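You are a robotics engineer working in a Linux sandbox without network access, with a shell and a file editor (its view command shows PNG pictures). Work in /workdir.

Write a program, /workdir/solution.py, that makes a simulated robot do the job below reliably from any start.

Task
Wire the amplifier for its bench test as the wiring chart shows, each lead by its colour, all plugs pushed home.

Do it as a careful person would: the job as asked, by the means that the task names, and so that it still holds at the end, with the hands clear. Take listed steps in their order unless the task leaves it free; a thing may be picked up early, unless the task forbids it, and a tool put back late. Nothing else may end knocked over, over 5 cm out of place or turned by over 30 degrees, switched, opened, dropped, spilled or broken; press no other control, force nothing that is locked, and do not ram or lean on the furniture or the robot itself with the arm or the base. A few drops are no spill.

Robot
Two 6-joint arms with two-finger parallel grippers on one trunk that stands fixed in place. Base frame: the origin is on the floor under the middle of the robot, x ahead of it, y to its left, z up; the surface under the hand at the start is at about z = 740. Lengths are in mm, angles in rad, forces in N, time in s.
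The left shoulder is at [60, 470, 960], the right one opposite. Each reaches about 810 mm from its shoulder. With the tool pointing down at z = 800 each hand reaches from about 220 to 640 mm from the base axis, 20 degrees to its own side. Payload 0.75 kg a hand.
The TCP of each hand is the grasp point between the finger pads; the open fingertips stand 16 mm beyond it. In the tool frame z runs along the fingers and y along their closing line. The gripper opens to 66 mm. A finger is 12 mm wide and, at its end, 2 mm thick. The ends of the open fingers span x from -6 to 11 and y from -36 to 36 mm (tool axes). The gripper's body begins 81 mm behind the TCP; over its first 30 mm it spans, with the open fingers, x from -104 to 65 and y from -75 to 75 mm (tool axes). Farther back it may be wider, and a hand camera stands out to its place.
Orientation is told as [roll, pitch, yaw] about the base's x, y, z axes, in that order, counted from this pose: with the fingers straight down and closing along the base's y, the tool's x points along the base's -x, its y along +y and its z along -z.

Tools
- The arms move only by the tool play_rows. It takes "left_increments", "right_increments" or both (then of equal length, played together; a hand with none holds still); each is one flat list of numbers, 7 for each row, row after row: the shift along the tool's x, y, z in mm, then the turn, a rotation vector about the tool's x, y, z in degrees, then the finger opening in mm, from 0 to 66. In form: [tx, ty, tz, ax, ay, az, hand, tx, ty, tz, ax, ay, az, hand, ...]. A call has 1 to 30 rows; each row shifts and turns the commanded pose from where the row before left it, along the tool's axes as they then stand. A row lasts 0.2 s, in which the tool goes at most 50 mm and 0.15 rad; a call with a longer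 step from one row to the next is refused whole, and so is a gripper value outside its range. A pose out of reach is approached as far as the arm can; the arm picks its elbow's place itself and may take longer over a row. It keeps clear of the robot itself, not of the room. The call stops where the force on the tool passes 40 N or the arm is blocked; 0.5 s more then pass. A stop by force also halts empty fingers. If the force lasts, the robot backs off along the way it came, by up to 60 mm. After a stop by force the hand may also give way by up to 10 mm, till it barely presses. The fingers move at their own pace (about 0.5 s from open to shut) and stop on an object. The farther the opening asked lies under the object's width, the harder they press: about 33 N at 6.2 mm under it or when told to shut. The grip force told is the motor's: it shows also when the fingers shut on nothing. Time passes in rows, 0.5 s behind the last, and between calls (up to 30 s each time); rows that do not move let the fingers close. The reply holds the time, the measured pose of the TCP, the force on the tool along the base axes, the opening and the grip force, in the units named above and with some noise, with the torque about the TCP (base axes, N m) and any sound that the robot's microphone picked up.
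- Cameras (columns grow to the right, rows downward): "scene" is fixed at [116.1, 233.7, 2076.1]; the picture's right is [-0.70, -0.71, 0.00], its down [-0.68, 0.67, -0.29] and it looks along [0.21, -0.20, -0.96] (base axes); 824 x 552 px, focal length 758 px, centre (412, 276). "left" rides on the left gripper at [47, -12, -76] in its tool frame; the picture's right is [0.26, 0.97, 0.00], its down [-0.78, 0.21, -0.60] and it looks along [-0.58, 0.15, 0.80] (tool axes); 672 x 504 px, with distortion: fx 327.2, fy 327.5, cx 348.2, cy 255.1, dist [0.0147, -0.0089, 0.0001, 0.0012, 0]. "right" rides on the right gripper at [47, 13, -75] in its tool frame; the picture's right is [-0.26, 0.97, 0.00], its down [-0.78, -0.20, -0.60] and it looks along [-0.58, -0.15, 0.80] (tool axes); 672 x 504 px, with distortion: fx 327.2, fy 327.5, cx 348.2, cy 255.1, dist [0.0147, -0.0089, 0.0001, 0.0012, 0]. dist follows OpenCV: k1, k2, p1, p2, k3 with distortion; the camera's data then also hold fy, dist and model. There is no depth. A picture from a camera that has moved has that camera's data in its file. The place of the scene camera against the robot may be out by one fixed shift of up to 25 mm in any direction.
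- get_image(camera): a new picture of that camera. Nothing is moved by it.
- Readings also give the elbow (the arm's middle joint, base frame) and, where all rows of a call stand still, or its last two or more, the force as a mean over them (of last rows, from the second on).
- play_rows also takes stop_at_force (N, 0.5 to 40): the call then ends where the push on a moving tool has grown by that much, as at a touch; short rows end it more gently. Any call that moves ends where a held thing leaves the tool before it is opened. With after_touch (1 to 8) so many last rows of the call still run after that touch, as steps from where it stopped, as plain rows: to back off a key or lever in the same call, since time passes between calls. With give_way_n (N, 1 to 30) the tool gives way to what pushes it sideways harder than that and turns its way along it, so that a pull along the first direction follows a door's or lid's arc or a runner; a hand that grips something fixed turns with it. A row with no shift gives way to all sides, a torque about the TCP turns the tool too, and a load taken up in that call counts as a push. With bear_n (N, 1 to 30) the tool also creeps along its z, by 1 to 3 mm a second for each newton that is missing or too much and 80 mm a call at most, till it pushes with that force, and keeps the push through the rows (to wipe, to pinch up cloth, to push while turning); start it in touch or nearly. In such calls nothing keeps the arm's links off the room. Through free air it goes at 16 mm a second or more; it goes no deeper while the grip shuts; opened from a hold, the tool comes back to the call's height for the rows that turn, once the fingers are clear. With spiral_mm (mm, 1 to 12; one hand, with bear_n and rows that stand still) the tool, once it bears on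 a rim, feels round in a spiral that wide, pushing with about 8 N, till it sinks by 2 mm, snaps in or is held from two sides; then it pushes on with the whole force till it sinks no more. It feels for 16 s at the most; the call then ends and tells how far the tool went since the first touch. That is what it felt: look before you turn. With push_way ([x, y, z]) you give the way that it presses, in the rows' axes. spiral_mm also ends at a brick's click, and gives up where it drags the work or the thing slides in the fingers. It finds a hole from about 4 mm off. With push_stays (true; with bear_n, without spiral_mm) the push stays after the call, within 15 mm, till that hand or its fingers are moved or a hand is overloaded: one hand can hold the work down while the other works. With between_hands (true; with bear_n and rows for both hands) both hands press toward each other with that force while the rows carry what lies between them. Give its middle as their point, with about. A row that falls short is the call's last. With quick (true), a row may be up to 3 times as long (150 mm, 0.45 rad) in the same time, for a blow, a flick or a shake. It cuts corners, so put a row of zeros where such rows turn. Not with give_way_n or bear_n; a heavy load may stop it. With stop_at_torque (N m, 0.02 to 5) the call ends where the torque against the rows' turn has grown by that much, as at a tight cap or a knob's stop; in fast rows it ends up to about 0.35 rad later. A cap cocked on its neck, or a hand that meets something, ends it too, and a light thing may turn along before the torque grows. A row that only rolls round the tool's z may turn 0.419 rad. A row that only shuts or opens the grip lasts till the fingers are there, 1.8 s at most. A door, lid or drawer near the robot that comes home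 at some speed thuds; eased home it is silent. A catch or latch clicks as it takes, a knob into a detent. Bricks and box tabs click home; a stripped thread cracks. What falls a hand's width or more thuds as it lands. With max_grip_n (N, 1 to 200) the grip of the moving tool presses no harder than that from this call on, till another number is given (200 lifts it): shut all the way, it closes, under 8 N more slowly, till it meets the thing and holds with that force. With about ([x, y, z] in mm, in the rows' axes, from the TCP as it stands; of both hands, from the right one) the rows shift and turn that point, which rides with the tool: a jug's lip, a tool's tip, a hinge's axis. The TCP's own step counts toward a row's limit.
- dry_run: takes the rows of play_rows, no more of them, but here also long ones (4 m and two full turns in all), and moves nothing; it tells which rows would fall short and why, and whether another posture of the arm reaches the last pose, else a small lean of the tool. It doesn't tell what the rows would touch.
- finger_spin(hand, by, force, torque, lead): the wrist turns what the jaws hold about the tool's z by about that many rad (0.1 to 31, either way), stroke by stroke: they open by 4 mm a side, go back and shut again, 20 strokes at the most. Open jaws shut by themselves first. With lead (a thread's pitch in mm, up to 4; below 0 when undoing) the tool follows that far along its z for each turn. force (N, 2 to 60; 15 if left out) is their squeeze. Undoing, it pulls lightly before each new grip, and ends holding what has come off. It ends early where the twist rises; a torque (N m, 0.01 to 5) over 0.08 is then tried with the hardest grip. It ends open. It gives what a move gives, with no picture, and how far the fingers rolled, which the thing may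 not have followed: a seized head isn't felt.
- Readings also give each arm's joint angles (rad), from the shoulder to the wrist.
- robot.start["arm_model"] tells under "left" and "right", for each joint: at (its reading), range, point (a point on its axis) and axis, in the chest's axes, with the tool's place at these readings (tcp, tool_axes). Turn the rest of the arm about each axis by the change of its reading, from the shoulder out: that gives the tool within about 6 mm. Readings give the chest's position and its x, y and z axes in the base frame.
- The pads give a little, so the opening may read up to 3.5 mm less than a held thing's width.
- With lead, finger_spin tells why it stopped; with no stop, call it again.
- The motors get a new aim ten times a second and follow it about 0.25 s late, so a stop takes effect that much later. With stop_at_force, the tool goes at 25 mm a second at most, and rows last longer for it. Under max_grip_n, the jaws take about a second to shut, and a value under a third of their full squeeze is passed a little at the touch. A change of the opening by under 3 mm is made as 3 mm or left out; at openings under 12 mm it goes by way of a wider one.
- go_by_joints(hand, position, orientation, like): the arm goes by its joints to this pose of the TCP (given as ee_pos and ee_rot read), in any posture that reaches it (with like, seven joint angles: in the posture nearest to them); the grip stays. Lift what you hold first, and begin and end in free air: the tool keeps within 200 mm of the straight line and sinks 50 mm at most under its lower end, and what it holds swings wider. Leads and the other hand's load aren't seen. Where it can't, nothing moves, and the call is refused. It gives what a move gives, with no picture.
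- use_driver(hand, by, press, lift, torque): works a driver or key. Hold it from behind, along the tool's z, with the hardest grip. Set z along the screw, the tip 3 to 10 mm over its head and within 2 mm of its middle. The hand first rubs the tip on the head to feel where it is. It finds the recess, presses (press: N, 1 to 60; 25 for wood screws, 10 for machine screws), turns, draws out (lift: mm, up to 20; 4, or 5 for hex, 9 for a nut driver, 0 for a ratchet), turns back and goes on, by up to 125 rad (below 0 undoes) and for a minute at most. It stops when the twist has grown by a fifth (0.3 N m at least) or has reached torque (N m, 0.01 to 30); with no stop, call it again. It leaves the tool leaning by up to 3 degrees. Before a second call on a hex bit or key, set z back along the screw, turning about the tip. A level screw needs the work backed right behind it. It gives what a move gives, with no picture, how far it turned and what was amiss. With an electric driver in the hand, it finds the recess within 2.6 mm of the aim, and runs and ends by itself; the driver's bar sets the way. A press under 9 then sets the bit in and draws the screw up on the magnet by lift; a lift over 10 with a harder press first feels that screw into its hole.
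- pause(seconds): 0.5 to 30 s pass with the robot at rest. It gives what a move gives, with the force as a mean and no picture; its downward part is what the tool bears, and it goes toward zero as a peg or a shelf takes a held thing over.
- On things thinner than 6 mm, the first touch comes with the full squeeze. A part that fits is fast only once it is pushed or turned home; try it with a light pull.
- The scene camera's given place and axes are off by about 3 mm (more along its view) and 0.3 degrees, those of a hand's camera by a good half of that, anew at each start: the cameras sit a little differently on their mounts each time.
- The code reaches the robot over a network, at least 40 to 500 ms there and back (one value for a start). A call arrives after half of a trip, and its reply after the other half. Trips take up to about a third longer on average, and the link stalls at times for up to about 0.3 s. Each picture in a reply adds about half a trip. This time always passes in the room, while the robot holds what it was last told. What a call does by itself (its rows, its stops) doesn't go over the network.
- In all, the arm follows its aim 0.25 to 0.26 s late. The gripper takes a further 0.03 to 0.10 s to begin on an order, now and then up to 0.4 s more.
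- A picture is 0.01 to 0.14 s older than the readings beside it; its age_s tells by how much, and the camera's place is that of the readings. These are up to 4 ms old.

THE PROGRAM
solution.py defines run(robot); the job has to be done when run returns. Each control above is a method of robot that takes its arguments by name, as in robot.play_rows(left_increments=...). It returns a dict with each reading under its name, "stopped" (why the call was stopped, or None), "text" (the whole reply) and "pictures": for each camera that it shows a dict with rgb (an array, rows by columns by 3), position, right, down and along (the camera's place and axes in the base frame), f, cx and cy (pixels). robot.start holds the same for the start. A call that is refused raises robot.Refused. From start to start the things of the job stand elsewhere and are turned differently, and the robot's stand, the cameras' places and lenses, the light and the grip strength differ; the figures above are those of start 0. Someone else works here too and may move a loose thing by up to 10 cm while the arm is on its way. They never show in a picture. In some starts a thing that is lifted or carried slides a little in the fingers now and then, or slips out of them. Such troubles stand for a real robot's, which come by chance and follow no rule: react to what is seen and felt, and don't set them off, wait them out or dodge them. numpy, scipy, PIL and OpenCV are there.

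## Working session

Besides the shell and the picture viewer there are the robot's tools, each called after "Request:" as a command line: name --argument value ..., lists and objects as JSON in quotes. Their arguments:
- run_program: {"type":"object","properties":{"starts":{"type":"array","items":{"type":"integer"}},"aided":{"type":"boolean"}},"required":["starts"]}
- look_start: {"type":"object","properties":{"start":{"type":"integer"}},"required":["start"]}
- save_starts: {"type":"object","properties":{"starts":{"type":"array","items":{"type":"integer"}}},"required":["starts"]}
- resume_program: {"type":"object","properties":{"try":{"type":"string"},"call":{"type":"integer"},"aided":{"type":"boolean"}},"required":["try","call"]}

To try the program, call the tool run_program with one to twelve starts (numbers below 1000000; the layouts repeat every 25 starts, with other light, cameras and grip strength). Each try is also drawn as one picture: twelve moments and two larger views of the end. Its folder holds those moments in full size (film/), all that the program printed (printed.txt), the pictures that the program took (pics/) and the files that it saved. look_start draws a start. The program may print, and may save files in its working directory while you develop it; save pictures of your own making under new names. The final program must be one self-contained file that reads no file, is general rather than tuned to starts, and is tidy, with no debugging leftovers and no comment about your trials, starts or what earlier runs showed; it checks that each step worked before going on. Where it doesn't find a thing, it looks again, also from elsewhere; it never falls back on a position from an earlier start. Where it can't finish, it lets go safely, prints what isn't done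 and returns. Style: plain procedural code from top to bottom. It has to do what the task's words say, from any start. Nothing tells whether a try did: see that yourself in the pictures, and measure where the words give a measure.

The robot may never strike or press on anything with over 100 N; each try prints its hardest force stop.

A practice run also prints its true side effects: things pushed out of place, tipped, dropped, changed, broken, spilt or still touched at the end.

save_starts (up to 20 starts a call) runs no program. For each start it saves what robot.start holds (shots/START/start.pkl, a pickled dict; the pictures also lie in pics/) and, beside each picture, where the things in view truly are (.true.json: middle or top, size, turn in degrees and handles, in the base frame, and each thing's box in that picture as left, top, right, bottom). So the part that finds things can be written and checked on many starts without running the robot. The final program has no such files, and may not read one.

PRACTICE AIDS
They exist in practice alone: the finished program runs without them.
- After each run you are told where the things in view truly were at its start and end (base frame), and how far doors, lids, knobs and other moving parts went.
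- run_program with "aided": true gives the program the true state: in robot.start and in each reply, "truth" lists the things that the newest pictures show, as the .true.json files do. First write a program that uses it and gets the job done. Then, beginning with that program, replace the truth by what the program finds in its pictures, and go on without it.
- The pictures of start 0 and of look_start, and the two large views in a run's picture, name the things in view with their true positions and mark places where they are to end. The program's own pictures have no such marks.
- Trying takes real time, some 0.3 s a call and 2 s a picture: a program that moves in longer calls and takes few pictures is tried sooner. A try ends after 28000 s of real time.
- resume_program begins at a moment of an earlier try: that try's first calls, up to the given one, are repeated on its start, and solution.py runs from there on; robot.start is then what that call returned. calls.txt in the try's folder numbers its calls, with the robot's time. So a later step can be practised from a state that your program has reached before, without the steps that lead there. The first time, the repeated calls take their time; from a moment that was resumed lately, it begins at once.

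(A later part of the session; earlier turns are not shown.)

View /workdir/v/a.png

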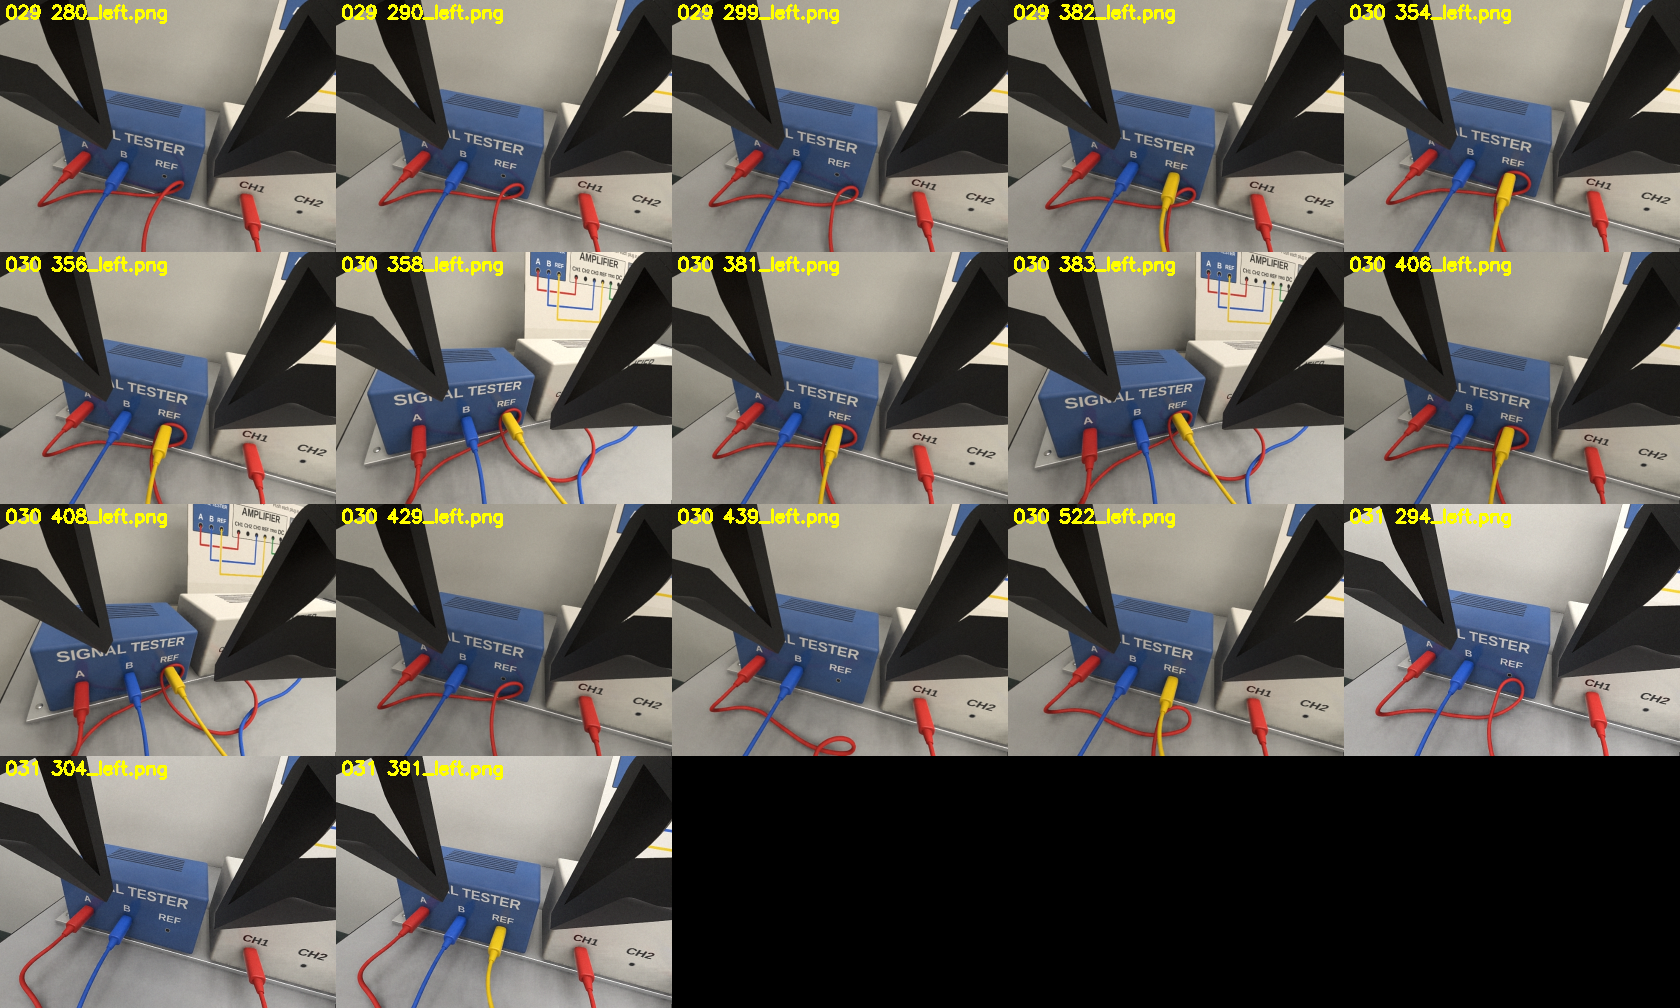

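```bash
cd /workdir && wc -l src/*.py && cat src/a_head.py src/b_see.py
```

```text
  248 src/a_head.py
  280 src/b_see.py
  287 src/c_plug.py
  164 src/d_move.py
  189 src/e_plan.py
  544 src/f_steps.py
 1712 total
"""Wire the amplifier for its bench test.

The lettering on the boxes tells where the rig stands and how far each arm's readings are off.
Each plug is then found on the table, gripped by its body, measured in the fingers and pushed
into its socket till it snaps. Lengths are in mm and angles in rad, unless degrees are named.
"""
import itertools
import re

import cv2
import numpy as np
from scipy.optimize import least_squares
from scipy.spatial.transform import Rotation
import pickle, time, os  # DEV
np.set_printoptions(precision=1, suppress=True, linewidth=220)  # DEV
LOG = []  # DEV
def say(*a): print(*a, file=TRACE, flush=True)  # DEV
TRACE = open("trace.txt", "w")  # DEV

# The wiring chart: each lead's two sockets.
WIRING = {
    "red": ("tester A", "CH1"),
    "blue": ("tester B", "CH3"),
    "yellow": ("tester REF", "REF"),
    "green": ("trigger OUT", "TRIG"),
    "black": ("battery OUT", "DC"),
}
COLOURS = {socket: colour for colour, sockets in WIRING.items() for socket in sockets}

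# The rig's frame lies amid the amplifier's sockets: x into the fronts, y to the left, z up.
TABLE = 740.0
TABLE_DEPTH = 325.0  # from the fronts to the table's near edge
SOCKET_HEIGHT = 38.0
SOCKETS = {  # y, diameter of the hole
    "tester A": (320, 4.4), "tester B": (270, 4.4), "tester REF": (220, 4.4),
    "CH1": (130, 4.4), "CH2": (78, 4.4), "CH3": (26, 4.4), "REF": (-26, 4.4),
    "TRIG": (-78, 7.0), "DC": (-130, 6.0), "trigger OUT": (-230, 7.0), "battery OUT": (-335, 6.0),
}
BOXES = [  # y, half width, z of the top, grey of the front
    (270, 85, 54, 65), (0, 165, 70, 170), (-230, 45, 54, 110), (-335, 40, 54, 50),
]
TITLES = [  # text, y, z, size of the type
    ("SIGNAL TESTER", 270, 41.4, 16.6), ("AMPLIFIER", 0, 54.1, 22.7),
    ("TRIGGER", -230, 44, 11.1), ("UNIT", -230, 32, 11.1),
    ("BATTERY", -335, 44, 11.0), ("UNIT", -335, 32, 11.1),
]
LETTERING = TITLES + [(name.split()[-1], y, 17.1, 12.5) for name, (y, _) in SOCKETS.items()]
LETTER_WIDTHS = {"ABCDHNRU": 72, "EPSY": 67, "FLT": 61, "GO": 78, "I ": 28, "M": 83, "123": 56}
PANEL_SCALE = 3  # pixels per mm in the drawing of the fronts
PANEL_CORNER = (380, 90)  # y and z of that drawing's first pixel

# A plug's frame lies where its pin leaves its body, with x along the pin.
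BODY, BOOT = 32.0, 10.0
PLUGS = {  # half width of the body, how square it is, pin length, pin radius
    "red": (6.35, 3.6, 14.0, 1.9), "blue": (6.35, 3.6, 14.0, 1.9), "yellow": (6.35, 3.6, 14.0, 1.9),
    "green": (7.32, 3.6, 30.0, 3.2), "black": (6.27, 4.4, 9.5, 2.75),
}
HELD_DOUBT = (3, 0.7, 2, 10, 3, 1.5)  # of a plug's pose in the fingers: mm and degrees

MAP_CORNER, MAP_SIZE = (170, -540), (420, 940)  # the part of the table that is mapped

# The hand, in the tool's frame.
OPEN = 66.0
FINGER = [  # sections: z, x from and to, y from and to (beyond half the opening)
    (16, -1, 8, 0, 2), (-38, -20, 17.5, 4, 25), (-50, -24, 27, 5, 27), (-62, -28, 29, 6, 28),
    (-81, -22, 22, 6, 28),
]
HAND_BLOCKS = [  # lowest and highest corners of the rail, the two cameras and the wrist
    ((-38, -75, -115), (32, 75, -81)), ((-112, -22, -145), (-40, 22, -81)),
    ((32, -26, -97), (65, 26, -68)), ((-36, -36, -230), (36, 36, -115)),
]
HAND_EXTREMES = [(0, y, z) for y in (-75, 75) for z in (-81, -115)] + [(65, 0, -97), (-112, 0, -100), (0, 0, -220)]
TRUNK_LIMIT = 177.0  # the robot lets those points come no nearer to its trunk than this x

# The arms' joints, counted as in link_frames.
JOINT_AXES = (2, 1, 1, 2, 1, 2)
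JOINT_LOW = np.array([-1.9, -0.6, 0.42, -2.9, 0.25, -2.9])
JOINT_HIGH = np.array([1.9, 1.33, 2.7, 2.9, 2.05, 2.9])
STIFFNESS = np.array([190, 330, 385, 70, 140, 20]) * 1000.0  # N mm per rad
DEAD_BAND = np.array([1.5, 3, 4, 1.5, 1.5, 1.5]) / 1000  # a joint isn't turned back for less
LAG_GAINS = np.array([0.8, 1, 1, 0.6, 0.6, 0.6])
SAG_SHARE = np.array([0.75, 0.5, 0.75, 0.75, 0.75, 0.75])  # of a miss; the rest is put down to friction
# How far an arm may be off: joint offsets, sag, shift and turn of its camera on the mount.
ARM_DOUBT = np.array([0.03, 0.02, 0.02, 0.05, 0.05, 0.05] + [0.008] * 4 + [1.5] * 3 + [0.004] * 3)
RIG_GUESS = np.array([530.0, -110.0, TABLE + SOCKET_HEIGHT, 0.0])
RIG_DOUBT = np.array([80.0, 150.0, 1.0, 0.15])

# Places to look from: x, y, z, yaw and tilt of the tool in degrees.
PANEL_VIEWS = {
    "left": [(330, 60, 950, 0, 42), (370, 200, 920, 0, 40), (370, 90, 900, -45, 28),
             (350, -40, 900, -10, 35), (420, 150, 850, -5, 25), (370, 40, 890, 30, 25)],
    "right": [(330, -130, 950, 0, 42), (370, -330, 920, 0, 40), (370, -210, 900, 45, 25),
              (350, -10, 900, 10, 35), (420, -280, 850, 5, 25), (370, -170, 890, -30, 25)],
}
TABLE_VIEWS = [
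    ("right", (250, -240, 980, 0, 8)), ("right", (350, -240, 980, 0, 15)), ("right", (320, -100, 960, 0, 12)),
    ("left", (250, 40, 980, 0, 8)), ("left", (350, 40, 980, 0, 15)),
]
SIDE_VIEWS = [
    ("left", (370, 60, 960, -90, 10)), ("right", (370, -240, 960, 90, 10)),
    ("left", (370, 260, 960, -90, 10)), ("right", (370, -440, 960, 90, 10)),
]
# The same in a socket's frame.
SOCKET_VIEWS = [(-35, 0, 110, 0, -5), (-65, 0, 95, 0, 25), (-75, 50, 95, -35, 25), (-75, -50, 95, 35, 25)]
PARKED = (290, 400, 1000)

HOVER = 55.0  # how far back along the fingers the hand waits before a grip
PARTING = 22.0  # how far a plug is pushed from another that lies against it
RAKE = (21.0, 125.0)  # between which distances from a front the fingers rake a cord away
AWKWARD = 3.0  # the cost of a grip above which the plug is better laid down elsewhere first
CORD_REACH = 400.0  # how far a plug may be taken from its lead's other end
TUG = 30.0  # N; more than the joints' friction shows in free air
PROBES = [(0, 0), (0, 2), (0, -2), (2, 0), (-2, 0)]  # where a pin tries for its hole: y, z
SURELY_SEATED, SEATED = 0.6, 1.7  # how far out a plug may look: at first, and once it has been pushed again
ROUNDS, TRIES = 4, 7  # over all sockets, and for each socket in a round


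class Setback(Exception):
    """A step didn't work out."""


# ---------------------------------------------------------------- poses and kinematics

def shift(x, y, z):
    T = np.eye(4)
    T[:3, 3] = x, y, z
    return T


def turn(axis, angle):
    """The turn about the x, y or z axis (0, 1, 2) for one angle or an array of them."""
    i, j = (axis + 1) % 3, (axis + 2) % 3
    T = np.zeros(np.shape(angle) + (4, 4))
    T[..., 3, 3] = T[..., axis, axis] = 1
    T[..., i, i] = T[..., j, j] = np.cos(angle)
    T[..., j, i] = np.sin(angle)
    T[..., i, j] = -np.sin(angle)
    return T


def twist(step):
    """The pose made of a shift and a rotation vector."""
    T = shift(*step[:3])
    T[:3, :3] = cv2.Rodrigues(np.array(step[3:], float))[0]
    return T


def untwist(T):
    return np.r_[T[:3, 3], Rotation.from_matrix(T[:3, :3]).as_rotvec()]


def inverse(T):
    return np.linalg.inv(T)


def place(T, points):
    return np.asarray(points, float) @ T[:3, :3].T + T[:3, 3]


def heading(T):
    return np.arctan2(T[1, 0], T[0, 0])


def lean(tilt, roll=0.0):
    """The tool pointing down, then forward by tilt and to the left by roll (degrees)."""
    return turn(0, np.radians(roll)) @ turn(1, np.pi - np.radians(tilt))


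def link_frames(arm, q):
    """The frames of the six joints and of the tool, for one posture or an array of them."""
    frames, T = [], shift(*arm["shoulder"])
    for axis, angle, length in zip(JOINT_AXES, np.moveaxis(q, -1, 0), arm["lengths"]):
        frames.append(T @ turn(axis, angle))
        T = frames[-1] @ shift(0, 0, length)
    return frames + [T]


def forward(arm, q):
    return link_frames(arm, q)[-1]


def levers(arm, q):
    """How the TCP moves with each joint."""
    *frames, tool = link_frames(arm, q)
    return np.stack([np.cross(F[..., :3, axis], tool[..., :3, 3] - F[..., :3, 3])
                     for F, axis in zip(frames, JOINT_AXES)], -2)


def posture(arm, T):
    """The joint angles for a tool pose; out of reach, the elbow comes out straight."""
    _, upper, fore, _, _, hand = arm["lengths"]
    x, y, z = T[:3, 3] - hand * T[:3, 2] - arm["shoulder"]
    cosine = (x * x + y * y + z * z - upper ** 2 - fore ** 2) / (2 * upper * fore)
    bend = np.arccos(np.clip(cosine, -1, 1))
    slope = np.arctan2(np.hypot(x, y), z)
    slope -= np.arctan2(fore * np.sin(bend), upper + fore * np.cos(bend))
    W = (turn(2, np.arctan2(y, x)) @ turn(1, slope + bend)).T @ T
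    return np.array([np.arctan2(y, x), slope, bend, np.arctan2(W[1, 2], W[0, 2]),
                     np.arccos(np.clip(W[2, 2], -1, 1)), np.arctan2(W[2, 1], -W[2, 0])])


def joint_errors(arm, q, errors):
    """True angles minus their readings: fixed offsets, and sag under the arm's weight."""
    return errors[:6] + levers(arm, q)[..., 2] / 400 * np.r_[0, errors[6:10], 0]


def true_tool(arm, q=None, errors=None):
    q = arm["q"] if q is None else q
    errors = arm["errors"] if errors is None else errors
    return forward(arm, q + joint_errors(arm, q, errors))


def readings_for(arm, T):
    """The joint readings at which the tool truly is at T."""
    q = posture(arm, T)
    return q - joint_errors(arm, q - arm["errors"][:6], arm["errors"])


def read_tool(reply, side):
    T = shift(*reply[side + "_ee_pos"])
    T[:3, :3] = Rotation.from_euler("xyz", reply[side + "_ee_rot"]).as_matrix()
    return T @ lean(0)


def new_arm(start, side):
    model, picture = start["arm_model"][side], start["pictures"][side]
    points = np.array(model["point"])
    shoulder, elbow, wrist = points[[1, 3, 5]]
    upper, fore, hand = np.linalg.norm(np.diff([shoulder, elbow, wrist, model["tcp"]], axis=0), axis=1)
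    camera = shift(*picture["position"])
    axes = np.transpose([picture["right"], picture["down"], picture["along"]])
    camera[:3, :3] = Rotation.from_matrix(axes).as_matrix()
    tool = read_tool(start, side)
    arm = {
        "side": side, "outward": 1 if side == "left" else -1,
        "shoulder": shoulder + start["chest position"], "lengths": (0, upper, fore, 0, 0, hand),
        "mount": inverse(tool) @ camera, "errors": np.zeros(len(ARM_DOUBT)),
        "lens": (picture["f"], picture.get("fy", picture["f"]), picture["cx"], picture["cy"]),
        "distortion": np.array(picture.get("dist", np.zeros(5)), float),
        "sag": np.array([0, -22, -6, 0, 0, 0]) / 1000, "friction": np.array([3, 17, 7, 2, 3, 2]) / 1000,
        "way": np.ones(6), "lag doubt": 1.0, "aim": tool, "opening": OPEN, "gap": start[side + "_finger_gap"],
        "held": None, "taken at": None, "parked": False, "adrift": True, "caught": False,
        "fingertips": {-1: [], 1: []},
    }
    arm["q"] = posture(arm, tool)
    return arm


# ---------------------------------------------------------------- pictures

def listen(job, reply):
    job["sounds"] += re.findall("snap|pop", str(reply.get("heard")))


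def look(job, arm):
    """A new picture from the arm's camera, with what is needed to place it."""
    reply = job["robot"].get_image(camera=arm["side"])
    listen(job, reply)
    rgb = reply["pictures"][arm["side"]]["rgb"]
    LOG.append(dict(side=arm["side"], rgb=rgb, q=arm["q"].copy(), gap=arm["gap"], errors=arm["errors"].copy(), rig=job["rig"].copy(), held=arm["held"] and {k: v for k, v in arm["held"].items() if k != "blind"}, tag=job.get("tag"), plugged=set(job["plugged"]))); say("   PIC", len(LOG) - 1, job.get("tag"))  # DEV
    return new_view(arm, np.ascontiguousarray(rgb, np.uint8))


def new_view(arm, rgb):
    grey = cv2.cvtColor(rgb, cv2.COLOR_RGB2GRAY).astype(np.float32)
    view = {"arm": arm, "q": arm["q"].copy(), "grey": grey}
    view["camera"] = camera_pose(arm, view["q"], arm["errors"])
    fingers = silhouette(view, [place(true_tool(arm), part) for part in finger_parts(arm["gap"], 2.0)])
    view["light"] = np.percentile(grey[~fingers], 70)
    table = np.median(rgb[abs(grey / view["light"] - 1) < 0.15][::16], 0)
    view["balanced"] = rgb * (view["light"] / table).astype(np.float32)
    dull = np.ptp(rgb, axis=2) < 14 + 0.3 * grey
    view["blind"] = grow(fingers & dull & (grey < 0.65 * view["light"]), 2)
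    return view


def camera_pose(arm, q, errors):
    return true_tool(arm, q, errors) @ arm["mount"] @ twist(errors[10:])


def to_pixels(arm, points):
    """Pixels of points that are given in the camera's frame."""
    fx, fy, cx, cy = arm["lens"]
    k1, k2, p1, p2, _ = arm["distortion"]
    depth = np.maximum(points[..., 2], 1.0)
    x, y = points[..., 0] / depth, points[..., 1] / depth
    xd, yd = np.clip(x, -1.5, 1.5), np.clip(y, -1.5, 1.5)
    r = xd * xd + yd * yd
    radial = 1 + k1 * r + k2 * r * r
    return np.stack([fx * (x * radial + 2 * p1 * xd * yd + p2 * (r + 2 * xd * xd)) + cx,
                     fy * (y * radial + 2 * p2 * xd * yd + p1 * (r + 2 * yd * yd)) + cy], -1)


def project(view, points):
    return to_pixels(view["arm"], place(inverse(view["camera"]), points))


def sample(image, pixels, outside=0.0):
    grid = np.float32(pixels).reshape(len(pixels), -1, 2)
    values = cv2.remap(np.asarray(image, np.float32), grid, None, cv2.INTER_LINEAR, borderValue=outside)
    return values.reshape(pixels.shape[:-1])


def grow(mask, radius):
    disc = cv2.getStructuringElement(cv2.MORPH_ELLIPSE, (2 * radius + 1, 2 * radius + 1))
    return cv2.dilate(mask.astype(np.uint8), disc) > 0


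def silhouette(view, parts):
    """The pixels that convex parts cover."""
    mask = np.zeros(view["grey"].shape, np.uint8)
    for part in parts:
        corners = np.clip(project(view, part), -20000, 20000) * 8
        cv2.fillConvexPoly(mask, cv2.convexHull(corners.astype(np.int32)), 1, cv2.LINE_8, 3)
    return mask > 0


def finger_parts(gap, margin=0.0):
    """Both fingers as convex pieces in the tool's frame, each made of two rings of four corners."""
    rings = np.array([[(x, gap / 2 + y, z + margin) for x in (x0 - margin, x1 + margin)
                       for y in (y0 - margin, y1 + margin)] for z, x0, x1, y0, y1 in FINGER])
    return [np.vstack(pair) * [1, side, 1] for side in (-1, 1) for pair in zip(rings, rings[1:])]


def fingertip_pixels(arm, errors, side, inward=0.0):
    """Where the rear corner of a wide open fingertip shows, or a point of the finger that far within."""
    corner = np.array([FINGER[0][2], side * OPEN / 2, FINGER[0][0]]) + inward * np.array([-0.2, 0.3 * side, -1])
    return to_pixels(arm, place(inverse(arm["mount"] @ twist(errors[10:])), corner))


def note_fingertips(view):
    """Keep the pixels of the open fingertips that stand out in a picture: they tell how the camera sits."""
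    arm = view["arm"]
    for side, tips in arm["fingertips"].items():
        expected, within = (fingertip_pixels(arm, arm["errors"], side, inward) for inward in (0, 10))
        grid = expected + np.mgrid[-24:24:0.25, -24:24:0.25].T
        grey = sample(view["grey"], grid)
        dark, bright = np.percentile(grey, (5, 70))
        _, labels = cv2.connectedComponents(np.uint8(grey < (dark + bright) / 2))
        finger = grid[labels == np.argmax(np.bincount(labels[labels > 0], minlength=1))]
        tip = finger[np.argmax(finger @ (expected - within))]
        if bright > 2 * dark and abs(tip - expected).max() < 18:
            tips.append(tip)
    say("   tips", [np.array(t[-1]) for t in arm["fingertips"].values() if t], [fingertip_pixels(arm, arm["errors"], side) for side in (-1, 1)])  # DEV


# ---------------------------------------------------------------- the rig

def rig_frame(rig):
    return shift(*rig[:3]) @ turn(2, rig[3])


def draw_text(text):
    """White on black, 100 pixels to the size of the type."""
    cells = []
    for letter in text:
        width = next(w for letters, w in LETTER_WIDTHS.items() if letter in letters)
        cell = np.zeros((69, width), np.uint8)
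        if letter != " ":
            canvas = np.zeros((160, 160), np.uint8)
            cv2.putText(canvas, letter, (20, 130), cv2.FONT_HERSHEY_SIMPLEX, 3.4, 255, 11, cv2.LINE_AA)
            x, y, w, h = cv2.boundingRect(canvas)
            left = 2 if letter in "ATY" else 4 if letter in "CGOS23" else 6
            right = 20 if letter == "1" else 6 if letter in "HIMNU" else 3
            cell[:, left:width - right] = cv2.resize(canvas[y:y + h, x:x + w], (width - left - right, 69),
                                                     interpolation=cv2.INTER_AREA)
        cells.append(cell)
    return cv2.GaussianBlur(np.hstack(cells).astype(np.float32) / 255, (0, 0), 1.5)


def draw_panel():
    """A grey drawing of the boxes' fronts, and its landmarks: name, y, z, half width, half height."""
    y, z = np.meshgrid(PANEL_CORNER[0] - np.arange(780 * PANEL_SCALE) / PANEL_SCALE,
                       PANEL_CORNER[1] - np.arange(120 * PANEL_SCALE) / PANEL_SCALE)
    drawing = np.full(y.shape, 128.0)
    for middle, half, top, grey in BOXES:
        drawing[(abs(y - middle) < half) & (z < top)] = grey
    ink = np.where(drawing > 150, 30, 200)
    marks = []
    for text, ty, tz, size in LETTERING:
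        letters = draw_text(text)
        rows, columns = letters.shape
        cover = sample(letters, np.stack([(ty - y) * 100 / size + (columns - 1) / 2,
                                          (tz - z) * 98 / size + (rows - 1) / 2], -1))
        drawing += cover * (ink - drawing)
        width = columns * size / 100
        pieces = int(np.ceil(width / 35))
        marks += [(text, round(ty + width * ((k + 0.5) / pieces - 0.5)), round(tz),
                   round(width / pieces / 2) + 2, round(size * 0.35) + 2) for k in range(pieces)]
    for name, (sy, hole) in SOCKETS.items():
        distance = np.hypot(y - sy, z)
        for radius, grey in ((hole / 2 + 0.7, 110), (hole / 2, 28)):
            drawing += np.clip((radius - distance) * PANEL_SCALE + 0.5, 0, 1) * (grey - drawing)
        marks.append((name + " socket", sy, 0, 6, 6))
    return drawing.astype(np.float32), marks


def match_patch(job, view, frame, patch, reach, share=0.75, stride=1):
    """Seek a patch of the drawing (y, z, half width, half height) on the plane of the frame.

    At least that share of it must be in sight. Gives the likeness and the place found, in the frame.
    """
    y, z, half_y, half_z = patch
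    distance = np.linalg.norm(place(frame, [0, y, z]) - view["camera"][:3, 3])
    column, row = (PANEL_CORNER[0] - y) * PANEL_SCALE, (PANEL_CORNER[1] - z) * PANEL_SCALE
    w, h = half_y * PANEL_SCALE, half_z * PANEL_SCALE
    model = job["drawing"][row - h:row + h + 1, column - w:column + w + 1]
    blur = PANEL_SCALE * min(0.65 * distance / view["arm"]["lens"][0], 1.5)
    model = cv2.GaussianBlur(model, (0, 0), blur, borderType=cv2.BORDER_REPLICATE)[::stride, ::stride]
    model = model - model.mean()
    step = stride / PANEL_SCALE
    ys, zs = np.meshgrid(y + half_y + reach - step * np.arange(model.shape[1] + round(2 * reach / step)),
                         z + half_z + reach - step * np.arange(model.shape[0] + round(2 * reach / step)))
    pixels = project(view, place(frame, np.stack([0 * ys, ys, zs], -1)))
    seen = (sample(view["blind"], pixels, 1.0) < 0.01).astype(np.float32)
    if seen.sum() < share * model.size / 2:
        return 0.0, None
    image = (sample(view["grey"], pixels) - 128) * seen
    ones = np.ones_like(model)
    count, sum_i, sum_ii, sum_m, sum_mm, sum_im = (
        cv2.matchTemplate(a, b, cv2.TM_CCORR) for a, b in
        ((seen, ones), (image, ones), (image ** 2, ones), (seen, model), (seen, model ** 2), (image, model)))
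    count = np.maximum(count, 1)
    spread_i, spread_m = sum_ii - sum_i ** 2 / count, sum_mm - sum_m ** 2 / count
    likeness = (sum_im - sum_i * sum_m / count) / np.sqrt(np.maximum(spread_i * spread_m, 1))
    usable = (spread_m > share * (model ** 2).sum()) & (spread_i > 0.03 * spread_m)
    r, c = np.unravel_index(np.argmax(likeness * usable), likeness.shape)
    around = likeness[max(r - 1, 0):r + 2, max(c - 1, 0):c + 2]
    if not usable[r, c] or around.shape != (3, 3):
        return 0.0, None
    return likeness[r, c], np.array([0, y + reach - step * (c + peak(*around[1])),
                                     z + reach - step * (r + peak(*around[:, 1]))])


def peak(before, at, after):
    """The offset of the top of the parabola through three values."""
    return np.clip((before - after) / (2 * np.minimum(before - 2 * at + after, -1e-9)), -0.5, 0.5)


def find_title(job, view):
    """Seek the widest titles far from where they are expected; gives the two ends of the best."""
    best = (0.0, None, None)
    for text, y, z, size in TITLES[:2]:
        half = round(draw_text(text).shape[1] * size / 200)
        patch = (y, round(z), half, round(size * 0.35) + 2)
        for depth in range(-60, 61, 15):
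            for roll in np.radians([-7.5, -4.5, -1.5, 1.5, 4.5, 7.5]):
                frame = rig_frame(job["rig"]) @ shift(depth, y, z) @ turn(0, roll) @ shift(0, -y, -z)
                likeness, found = match_patch(job, view, frame, patch, 130, stride=3)
                if likeness > best[0]:
                    ends = np.array([[0, -half, 0], [0, half, 0]])
                    best = likeness, ends + [0, *patch[:2]], project(view, place(frame, found + ends))
    say("   title", best[0], best[1] is not None and best[1].mean(0))  # DEV
    return best[1:] if best[0] > 0.55 else None


def find_marks(job, view, reach):
    """The landmarks in a picture: their places on the rig and their pixels."""
    frame, points, pixels = rig_frame(job["rig"]), [], []
    camera = place(inverse(frame), view["camera"][:3, 3])
    for name, *patch in job["marks"]:
        point = np.array([0, *patch[:2]])
        distance = np.linalg.norm(point - camera)
        if name.endswith("socket") and (reach > 6 or distance > 260 or name[:-7] in job["plugged"]):
            continue
        if distance < 480 and -camera[0] > 0.4 * distance:
            likeness, found = match_patch(job, view, frame, patch, reach)
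            if likeness > 0.7:
                points.append(point)
                pixels.append(project(view, place(frame, found)))
    return np.reshape(points, (-1, 3)), np.reshape(pixels, (-1, 2))


def misses(arm, rig, errors, sightings):
    """How many pixels the landmarks lie from where these figures put them."""
    postures, points, pixels = zip(*sightings)
    to_camera = inverse(camera_pose(arm, np.array(postures), errors)) @ rig_frame(rig)
    to_camera = np.repeat(to_camera, [len(p) for p in points], axis=0)
    local = np.einsum("nij,nj->ni", to_camera[:, :3, :3], np.vstack(points)) + to_camera[:, :3, 3]
    return to_pixels(arm, local) - np.vstack(pixels)


def calibrate(job, tolerance):
    """Fit the rig's place and both arms' errors to all the landmarks seen so far."""
    arms = list(job["arms"].values())
    doubt = np.r_[RIG_DOUBT, ARM_DOUBT, ARM_DOUBT]
    guess = np.r_[RIG_GUESS, 0 * ARM_DOUBT, 0 * ARM_DOUBT]
    tips = [(k, side, np.median(seen, 0)) for k, arm in enumerate(arms)
            for side, seen in arm["fingertips"].items() if len(seen) >= 3]

    def residuals(x):
        rig, *errors = np.split(guess + x * doubt, [4, 4 + len(ARM_DOUBT)])
        off = np.vstack([misses(arm, rig, e, job["sightings"][arm["side"]])
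                         for arm, e in zip(arms, errors) if job["sightings"][arm["side"]]]
                        + [2 * (fingertip_pixels(arms[k], errors[k], side) - tip) for k, side, tip in tips])
        size = (off ** 2).sum(1, keepdims=True) / tolerance ** 2 + 1e-9
        return np.r_[(off * np.sqrt(np.log1p(size) / size)).ravel(), x]

    now = np.r_[job["rig"], arms[0]["errors"], arms[1]["errors"]]
    fit = least_squares(residuals, (now - guess) / doubt, method="lm", ftol=1e-4, max_nfev=800)
    job["rig"], arms[0]["errors"], arms[1]["errors"] = np.split(guess + fit.x * doubt, [4, 4 + len(ARM_DOUBT)])


def register(job, view, reaches, from_title=False):
    """Add a picture's landmarks to the calibration, if enough of them agree."""
    arm = view["arm"]
    sightings = job["sightings"][arm["side"]]
    before = job["rig"], [a["errors"] for a in job["arms"].values()], list(sightings)
    for reach in ([None] if from_title else []) + list(reaches):
        marks = find_title(job, view) if reach is None else find_marks(job, view, reach)
        if marks is None or len(marks[0]) < 2:
            break
        sightings[:] = before[2] + [(view["q"], *marks)]
        calibrate(job, 100.0 if reach is None else reach / 2)
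        view["camera"] = camera_pose(arm, view["q"], arm["errors"])
    else:
        off = np.linalg.norm(misses(arm, job["rig"], arm["errors"], sightings[-1:]), axis=1)
        say("   marks", len(off), "good", (off < 2.5).sum(), "median %.2f" % np.median(off), "rig", job["rig"] * [1, 1, 1, 57.3], np.degrees(arm["errors"][:10]), arm["errors"][10:13])  # DEV
        if (off < 2.5).sum() >= max(6 if from_title else 2, 0.6 * len(off)):
            return True
    say("   not registered")  # DEV
    job["rig"], errors, sightings[:] = before
    for other, kept in zip(job["arms"].values(), errors):
        other["errors"] = kept
    view["camera"] = camera_pose(arm, view["q"], arm["errors"])
    return False
```

```bash
cd /workdir && cat src/c_plug.py
```

```text
# ---------------------------------------------------------------- plugs

def plug_parts(colour):
    """Body, boot, first stretch of cord and pin, each as the points of a convex part."""
    half, squareness, pin, radius = PLUGS[colour]
    angles = np.linspace(0, 2 * np.pi, 32, endpoint=False)
    circle = np.c_[np.cos(angles), np.sin(angles)]
    square = circle / (abs(circle) ** squareness).sum(1, keepdims=True) ** (1 / squareness)

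    def part(section, *rings):
        return np.vstack([np.c_[np.full(len(section), x), r * section] for x, r in rings])

    return [part(square, (0, half - 0.5), (-0.5, half), (0.5 - BODY, half), (-BODY, half - 0.5)),
            part(circle, (-BODY, 4.15), (-BODY - BOOT, 2.72)),
            part(circle, (-BODY - BOOT, 2.3), (-BODY - BOOT - 8, 2.6)),
            part(circle, (0, radius), (pin - radius, radius), (pin, 0.4 * radius))]


def plug_shape(T, colour):
    return [place(T, part) for part in plug_parts(colour)]


def middle(T):
    return place(T, [-BODY / 2, 0, 0])


def apart(T, other):
    """How unlike two poses of a plug are: the distance of their middles, and more if they point differently."""
    return np.linalg.norm(middle(T) - middle(other)) + 100 * (1 - T[:3, 0] @ other[:3, 0])


def tint(view, colour):
    """How strongly each pixel shows the colour, and whether it does."""
    if colour not in view:
        r, g, b = np.moveaxis(view["balanced"], -1, 0)
        top, bottom = view["balanced"].max(2), view["balanced"].min(2)
        if colour == "black":
            size = int(48 * view["arm"]["lens"][0] / (view["camera"][2, 3] - TABLE))
            ground = cv2.morphologyEx(cv2.blur(view["grey"], (3, 3)), cv2.MORPH_CLOSE, np.ones((size, size)))
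            dark = view["grey"] < np.clip(0.64 * ground, 0.42 * view["light"], 0.75 * view["light"])
            view[colour] = -view["grey"], dark & (top - bottom < 12 + 0.2 * top)
        else:
            strength = {"red": r - np.maximum(g, b), "green": g - np.maximum(r, b),
                        "blue": b - np.maximum(r, g), "yellow": np.minimum(r, g) - b}[colour]
            view[colour] = np.maximum(strength, 0), strength > 8 + 0.18 * top
    return view[colour]


def things_in(view, colours):
    return np.any([tint(view, colour)[1] for colour in colours], 0)


def pixels_per_mm(view, T):
    return view["arm"]["lens"][0] / np.linalg.norm(middle(T) - view["camera"][:3, 3])


def outline(view, T, colour):
    """Points of the plug on its outline in the picture, and the outline's normals."""
    parts = plug_parts(colour)
    pixels = [project(view, place(T, part)).astype(np.float32) for part in parts]
    hulls = [cv2.convexHull(p, returnPoints=False)[:, 0] for p in pixels]
    points, normals = [], []
    for i in (0, 1):
        loop = np.r_[hulls[i], hulls[i][0]]
        sides = np.diff(pixels[i][loop], axis=0)
        lengths = np.linalg.norm(sides, axis=1) + 1e-6
        run = np.r_[0, np.cumsum(lengths)]
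        stations = np.arange(0, run[-1], max(1.5, run[-1] / 160))
        spots = np.transpose([np.interp(stations, run, c) for c in np.c_[parts[i][loop], pixels[i][loop]].T])
        others = [pixels[j][hulls[j]] for j in range(4) if j != i]
        free = [all(cv2.pointPolygonTest(o, tuple(s[3:]), True) < -1 for o in others) for s in spots]
        points.append(spots[free, :3])
        normals.append((sides[:, ::-1] * [1, -1] / lengths[:, None])[np.searchsorted(run, stations, "right") - 1][free])
    return np.vstack(points), np.vstack(normals)


def find_edges(image, pixels, normals, reach):
    """Where along each normal the image falls most steeply, and by how much."""
    steps = np.arange(-reach - 2.5, reach + 2.6, 0.25)
    profiles = sample(image, pixels[:, None] + normals[:, None] * steps[:, None], np.nan)
    kernel = -np.arange(-10, 11) * np.exp(-(np.arange(-10, 11) / 3.6) ** 2 / 2)
    falls = cv2.filter2D(np.nan_to_num(profiles), -1, kernel[None] / kernel[:10].sum())[:, 10:-10]
    steps = steps[10:-10]
    crests = falls * (falls >= cv2.dilate(falls, np.ones((1, 3))))
    best = np.argmax(crests * (1 - 0.3 * (steps / reach) ** 2), 1).clip(2, len(steps) - 3)
    around = [falls[np.arange(len(best)), best + k] for k in (-2, 0, 2)]
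    found = (around[1] >= np.maximum(around[0], around[2])) & np.isfinite(profiles).all(1)
    return steps[best] + 0.5 * peak(*around), np.maximum(around[1], 0) * found


def fit_plug(view, colour, expected, doubt, reach):
    """Fit a plug's pose to its outline, starting within reach (mm) of where it is expected.

    The doubts are in mm and degrees, along and about the plug's axes, at its middle.
    Gives the pose, and the share of the outline that agrees with it.
    """
    strength, coloured = tint(view, colour)
    covered = things_in(view, set(WIRING) - {colour, "black"}) & ~coloured
    doubt = np.r_[doubt[:3], np.radians(doubt[3:])]

    def posed(x):
        return expected @ shift(-BODY / 2, 0, 0) @ twist(x * doubt) @ shift(BODY / 2, 0, 0)

    x = np.zeros(6)
    for span in np.maximum(reach * pixels_per_mm(view, expected) * np.array([1, 0.7, 0.45, 0.25, 0.1, 0, 0]), 2.0):
        points, normals = outline(view, posed(x), colour)
        pixels = project(view, place(posed(x), points))
        offsets, falls = find_edges(strength, pixels, normals, span)
        edges = pixels + normals * offsets[:, None]
        clear = sample(view["blind"], edges + normals, 1.0) + sample(covered, pixels - 2 * normals) < 0.5
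        usable = clear & (sample(coloured, edges - 2 * normals) > 0.3) & (falls > 0)
        if usable.sum() < 15:
            return expected, 0.0
        weights = np.clip(falls / np.percentile(falls[usable], 60), 0, 1) ** 2 * usable
        for _ in range(3):
            off, *nudged = [((project(view, place(posed(x + d), points)) - edges) * normals).sum(1)
                            for d in np.vstack([np.zeros(6), np.eye(6) / 100])]
            slopes = (np.array(nudged) - off).T * 100
            trust = weights / (1 + (off / (span / 3)) ** 2) / (span / 3) ** 2
            x -= np.linalg.solve(slopes.T * trust @ slopes + np.eye(6), slopes.T * trust @ off + x)
    return posed(x), ((abs(off) < 1) & (weights > 0.08)).sum() / max(clear.sum(), 0.6 * len(clear))


def table_level(job):
    return job["rig"][2] - SOCKET_HEIGHT


def hidden_in(job, view):
    """The pixels that the fingers and the plugs in the sockets cover."""
    parts = [part for socket in job["plugged"] for part in plug_shape(socket_frame(job, socket), COLOURS[socket])]
    return view["blind"] | grow(silhouette(view, parts), 4)


def top_view(job, view, level):
    """The pixels at which a picture shows each square mm of the table, and which of these it does show."""
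    x, y = np.mgrid[MAP_CORNER[0]:MAP_CORNER[0] + MAP_SIZE[0], MAP_CORNER[1]:MAP_CORNER[1] + MAP_SIZE[1]]
    ground = np.stack([x, y, np.full(x.shape, level)], -1)
    pixels = project(view, ground)
    distance = np.linalg.norm(ground - view["camera"][:3, 3], axis=-1)
    before = -place(inverse(rig_frame(job["rig"])), ground)[..., 0]
    seen = (sample(hidden_in(job, view), pixels, 1.0) < 0.5) & (before > 3) & (before < TABLE_DEPTH)
    return pixels, seen & (distance < min(480, 2.4 * (view["camera"][2, 3] - level)))


def on_map(table_map, points):
    cells = np.clip(np.reshape(points, (-1, 3))[:, :2] - MAP_CORNER, 0, np.subtract(MAP_SIZE, 1)).astype(int)
    return table_map[cells[:, 0], cells[:, 1]]


def depth_within(mask):
    """How far each pixel of a mask lies from its edge."""
    return cv2.distanceTransform(mask.astype(np.uint8), cv2.DIST_L2, 5)


def socket_frame(job, socket):
    return rig_frame(job["rig"]) @ shift(0, SOCKETS[socket][0], 0)


def guess_plug(view, colour, cover, spot):
    """The pose near a spot whose shadow from the camera best fits a square piece of the colour map."""
    eye, size, best = view["camera"][:3, 3], 44, (0.0, None)
    parts = plug_parts(colour)[:3]
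    parts.append(parts[2] * [-1.2, 1, 1] - [BODY + 6, 0, 0])  # where the cord would be, end for end
    for yaw in np.radians(np.arange(0, 360, 10)):
        T = shift(*spot) @ turn(2, yaw) @ shift(BODY / 2, 0, 0)
        shadows = []
        for part in (place(T, part) for part in parts):
            flat = eye + (part - eye) * ((spot[2] - eye[2]) / (part[:, 2:] - eye[2]))
            corners = cv2.convexHull((((flat - spot)[:, 1::-1] + size) * 8).astype(np.int32))
            shadows.append(cv2.fillConvexPoly(np.zeros((2 * size + 1,) * 2, np.uint8), corners, 1, 8, 3) > 0)
        body, boot, cord, ahead = shadows
        rim = grow(body | boot, 3) & ~grow(cord, 3) & ~body & ~boot
        weighted = (0.75, body), (0.25, (boot | cord) & ~body), (-1, rim), (-0.15, ahead & ~body)
        pattern = sum(weight * mask / max(mask.sum(), 1) for weight, mask in weighted)
        scores = cv2.matchTemplate(cover, pattern.astype(np.float32), cv2.TM_CCORR)
        where = np.array(np.unravel_index(scores.argmax(), scores.shape)) - len(scores) // 2
        if scores.max() > best[0]:
            best = scores.max(), shift(*where, 0) @ T
    return best


def cord_share(view, colour, T):
    """How surely a picture shows the cord behind a plug: from 0 to 1, and a half where it is hidden."""
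    pixels = project(view, place(T, np.mgrid[-BODY - 22:-BODY - 11, -2:3, 0:1].T[0]))
    return np.where(sample(view["blind"], pixels, 1.0) > 0.5, 0.5, sample(tint(view, colour)[1], pixels)).max(0).mean()


def fit_lying_plug(view, colour, guess):
    """Fit a plug on the table, with its cord at the right end; if it fits poorly, try it rolled too."""
    doubt = (5, 5, 2.5, 8, 2.5, 12)
    T, agreement = fit_plug(view, colour, guess, doubt, 3.0)
    for roll in (0, -0.5, 0.5):
        if agreement < 0.9:
            other, likeness = fit_plug(view, colour, T @ turn(0, roll), (3, 3, 2.5, 15, 4, 5), 2.5)
            T, agreement = (other, likeness) if likeness > agreement + 0.16 * abs(roll) else (T, agreement)
    turned = T @ shift(-BODY, 0, 0) @ turn(2, np.pi)
    if cord_share(view, colour, turned) > cord_share(view, colour, T) + 0.35:
        return fit_plug(view, colour, turned, doubt, 3.0)
    return T, agreement


def find_plugs(job, view, colour):
    """The loose plugs of a colour that a picture shows, the clearest first.

    Less is asked of the shape where a patch is so thick that two plugs may lie side by side,
    and the more setbacks there have been since a plug was last picked up.
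    """
    level = table_level(job) + PLUGS[colour][0]
    pixels, seen = top_view(job, view, level)
    own = sample(tint(view, colour)[1], pixels)
    crossed = ~grow(~grow(own > 0.5, 4), 4) & (sample(things_in(view, set(WIRING) - {colour}), pixels) > 0.3)
    cover = np.where(seen, np.maximum(own, 0.7 * crossed), 0.4).astype(np.float32)
    thickness = depth_within(cover > 0.5)
    _, patches = cv2.connectedComponents(np.uint8(thickness > 4.5))
    thickness[np.bincount(patches.ravel())[patches] > 1300] = 0
    slack, found = np.clip((cv2.dilate(thickness, np.ones((15, 15))) - 9) / 20, 0, 0.15), []
    slack += 0.05 * min(job["setbacks"], 4)
    for _ in range(20):
        row, column = np.unravel_index(thickness.argmax(), thickness.shape)
        if not thickness[row, column]:
            break
        cv2.circle(thickness, (int(column), int(row)), 13, 0, -1)
        spot = np.array([MAP_CORNER[0] + row, MAP_CORNER[1] + column, level])
        piece = np.pad(cover, 60, constant_values=0.4)[row:row + 121, column:column + 121]
        score, T = guess_plug(view, colour, piece, spot)
        score += slack[row, column]
        if score < 0.4:
            continue
        T, agreement = fit_lying_plug(view, colour, T)
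        job.setdefault("dbg", []).append((colour, T, score, agreement))  # DEV
        if agreement + slack[row, column] / 2 > max(0.6, 1.22 - score) and abs(middle(T)[2] - level) < 12:
            found.append((agreement + score, T))
            taken = sample(silhouette(view, plug_shape(T, colour)[:2]), pixels) > 0.5
            cover[taken], thickness[taken] = 0.2, 0
    plugs = []
    for _, T in sorted(found, key=lambda entry: -entry[0]):
        if all(np.linalg.norm(middle(T) - middle(other)) > 10 for other in plugs):
            plugs.append(T)
    return plugs


def sighting(view, T, colour):
    """A plug in a picture, and what shows round it: 1 for other things, 0 for the table, nan if hidden.

    Dark patches that keep close to a plug or a coloured cord are taken for shadows.
    """
    mm = round(pixels_per_mm(view, T))
    own = grow(silhouette(view, plug_shape(T, colour)), mm)
    coloured, dark = (~grow(own | view["blind"] | ~things_in(view, colours), mm)
                      for colours in (set(WIRING) - {"black"}, ["black"]))
    _, patches = cv2.connectedComponents(np.uint8(dark))
    things = coloured | np.isin(patches, patches[dark & ~grow(coloured | own, 7 * mm)])
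    around = np.where(own | view["blind"], np.nan, grow(things, 2 * mm))
    return {"view": view, "pose": T, "around": around.astype(np.float32)}


def is_crossed(seen, colour, along):
    """Whether something reaches over a plug ahead of the grip."""
    half = PLUGS[colour][0]
    top = shift(*seen["pose"][:3, 3] + [0, 0, half]) @ turn(2, heading(seen["pose"]))
    flanks = place(top, [(x, y, 0) for x in range(-along, 12) for y in (-half - 3, half + 3)])
    return (sample(seen["around"], project(seen["view"], flanks)) > 0.5).sum() > 2


def plug_in_socket(job, view, socket):
    """How far out of its socket a picture shows a plug of the right colour to be; None if it shows none."""
    colour, home = COLOURS[socket], socket_frame(job, socket)
    starts = [home @ shift(-out, 0, 0) @ turn(0, roll)
              for out in np.arange(0, PLUGS[colour][2], 6) for roll in (-0.3, 0.3)]
    fits = [fit_plug(view, colour, T, (3, 0.7, 0.7, 15, 2, 2), 3.0) for T in starts]
    T, agreement = max(fits, key=lambda fit: fit[1])
    x, y, z = place(inverse(home), T[:3, 3])
    LOG[-1].setdefault("fits", []).append((colour, T)); say("   in socket", socket, np.array([x, y, z]), "agree %.2f" % agreement)  # DEV
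    return -x if agreement > 0.4 and np.hypot(y, z) < 4 else None


def is_draped(job, view, socket):
    """Whether a picture shows a cord so near an empty socket that a plug would pinch it; None if it can't tell."""
    y, z = np.mgrid[-11:12, -22:11]
    pixels = project(view, place(socket_frame(job, socket), np.stack([0 * y, y, z], -1)))
    if sample(hidden_in(job, view), pixels, 1.0).mean() > 0.02:
        return None
    colours = np.stack([sample(channel, pixels) for channel in np.moveaxis(view["balanced"], -1, 0)], -1)
    front = np.median(colours, (0, 1))
    odd = np.linalg.norm(colours - front, axis=-1) > 12 + 0.3 * np.linalg.norm(front)
    view.setdefault("drape", {})[socket] = (odd & (np.hypot(y, z) > SOCKETS[socket][1] / 2 + 3)).sum(), colours  # DEV
    return (odd & (np.hypot(y, z) > SOCKETS[socket][1] / 2 + 3)).sum() > 25
```

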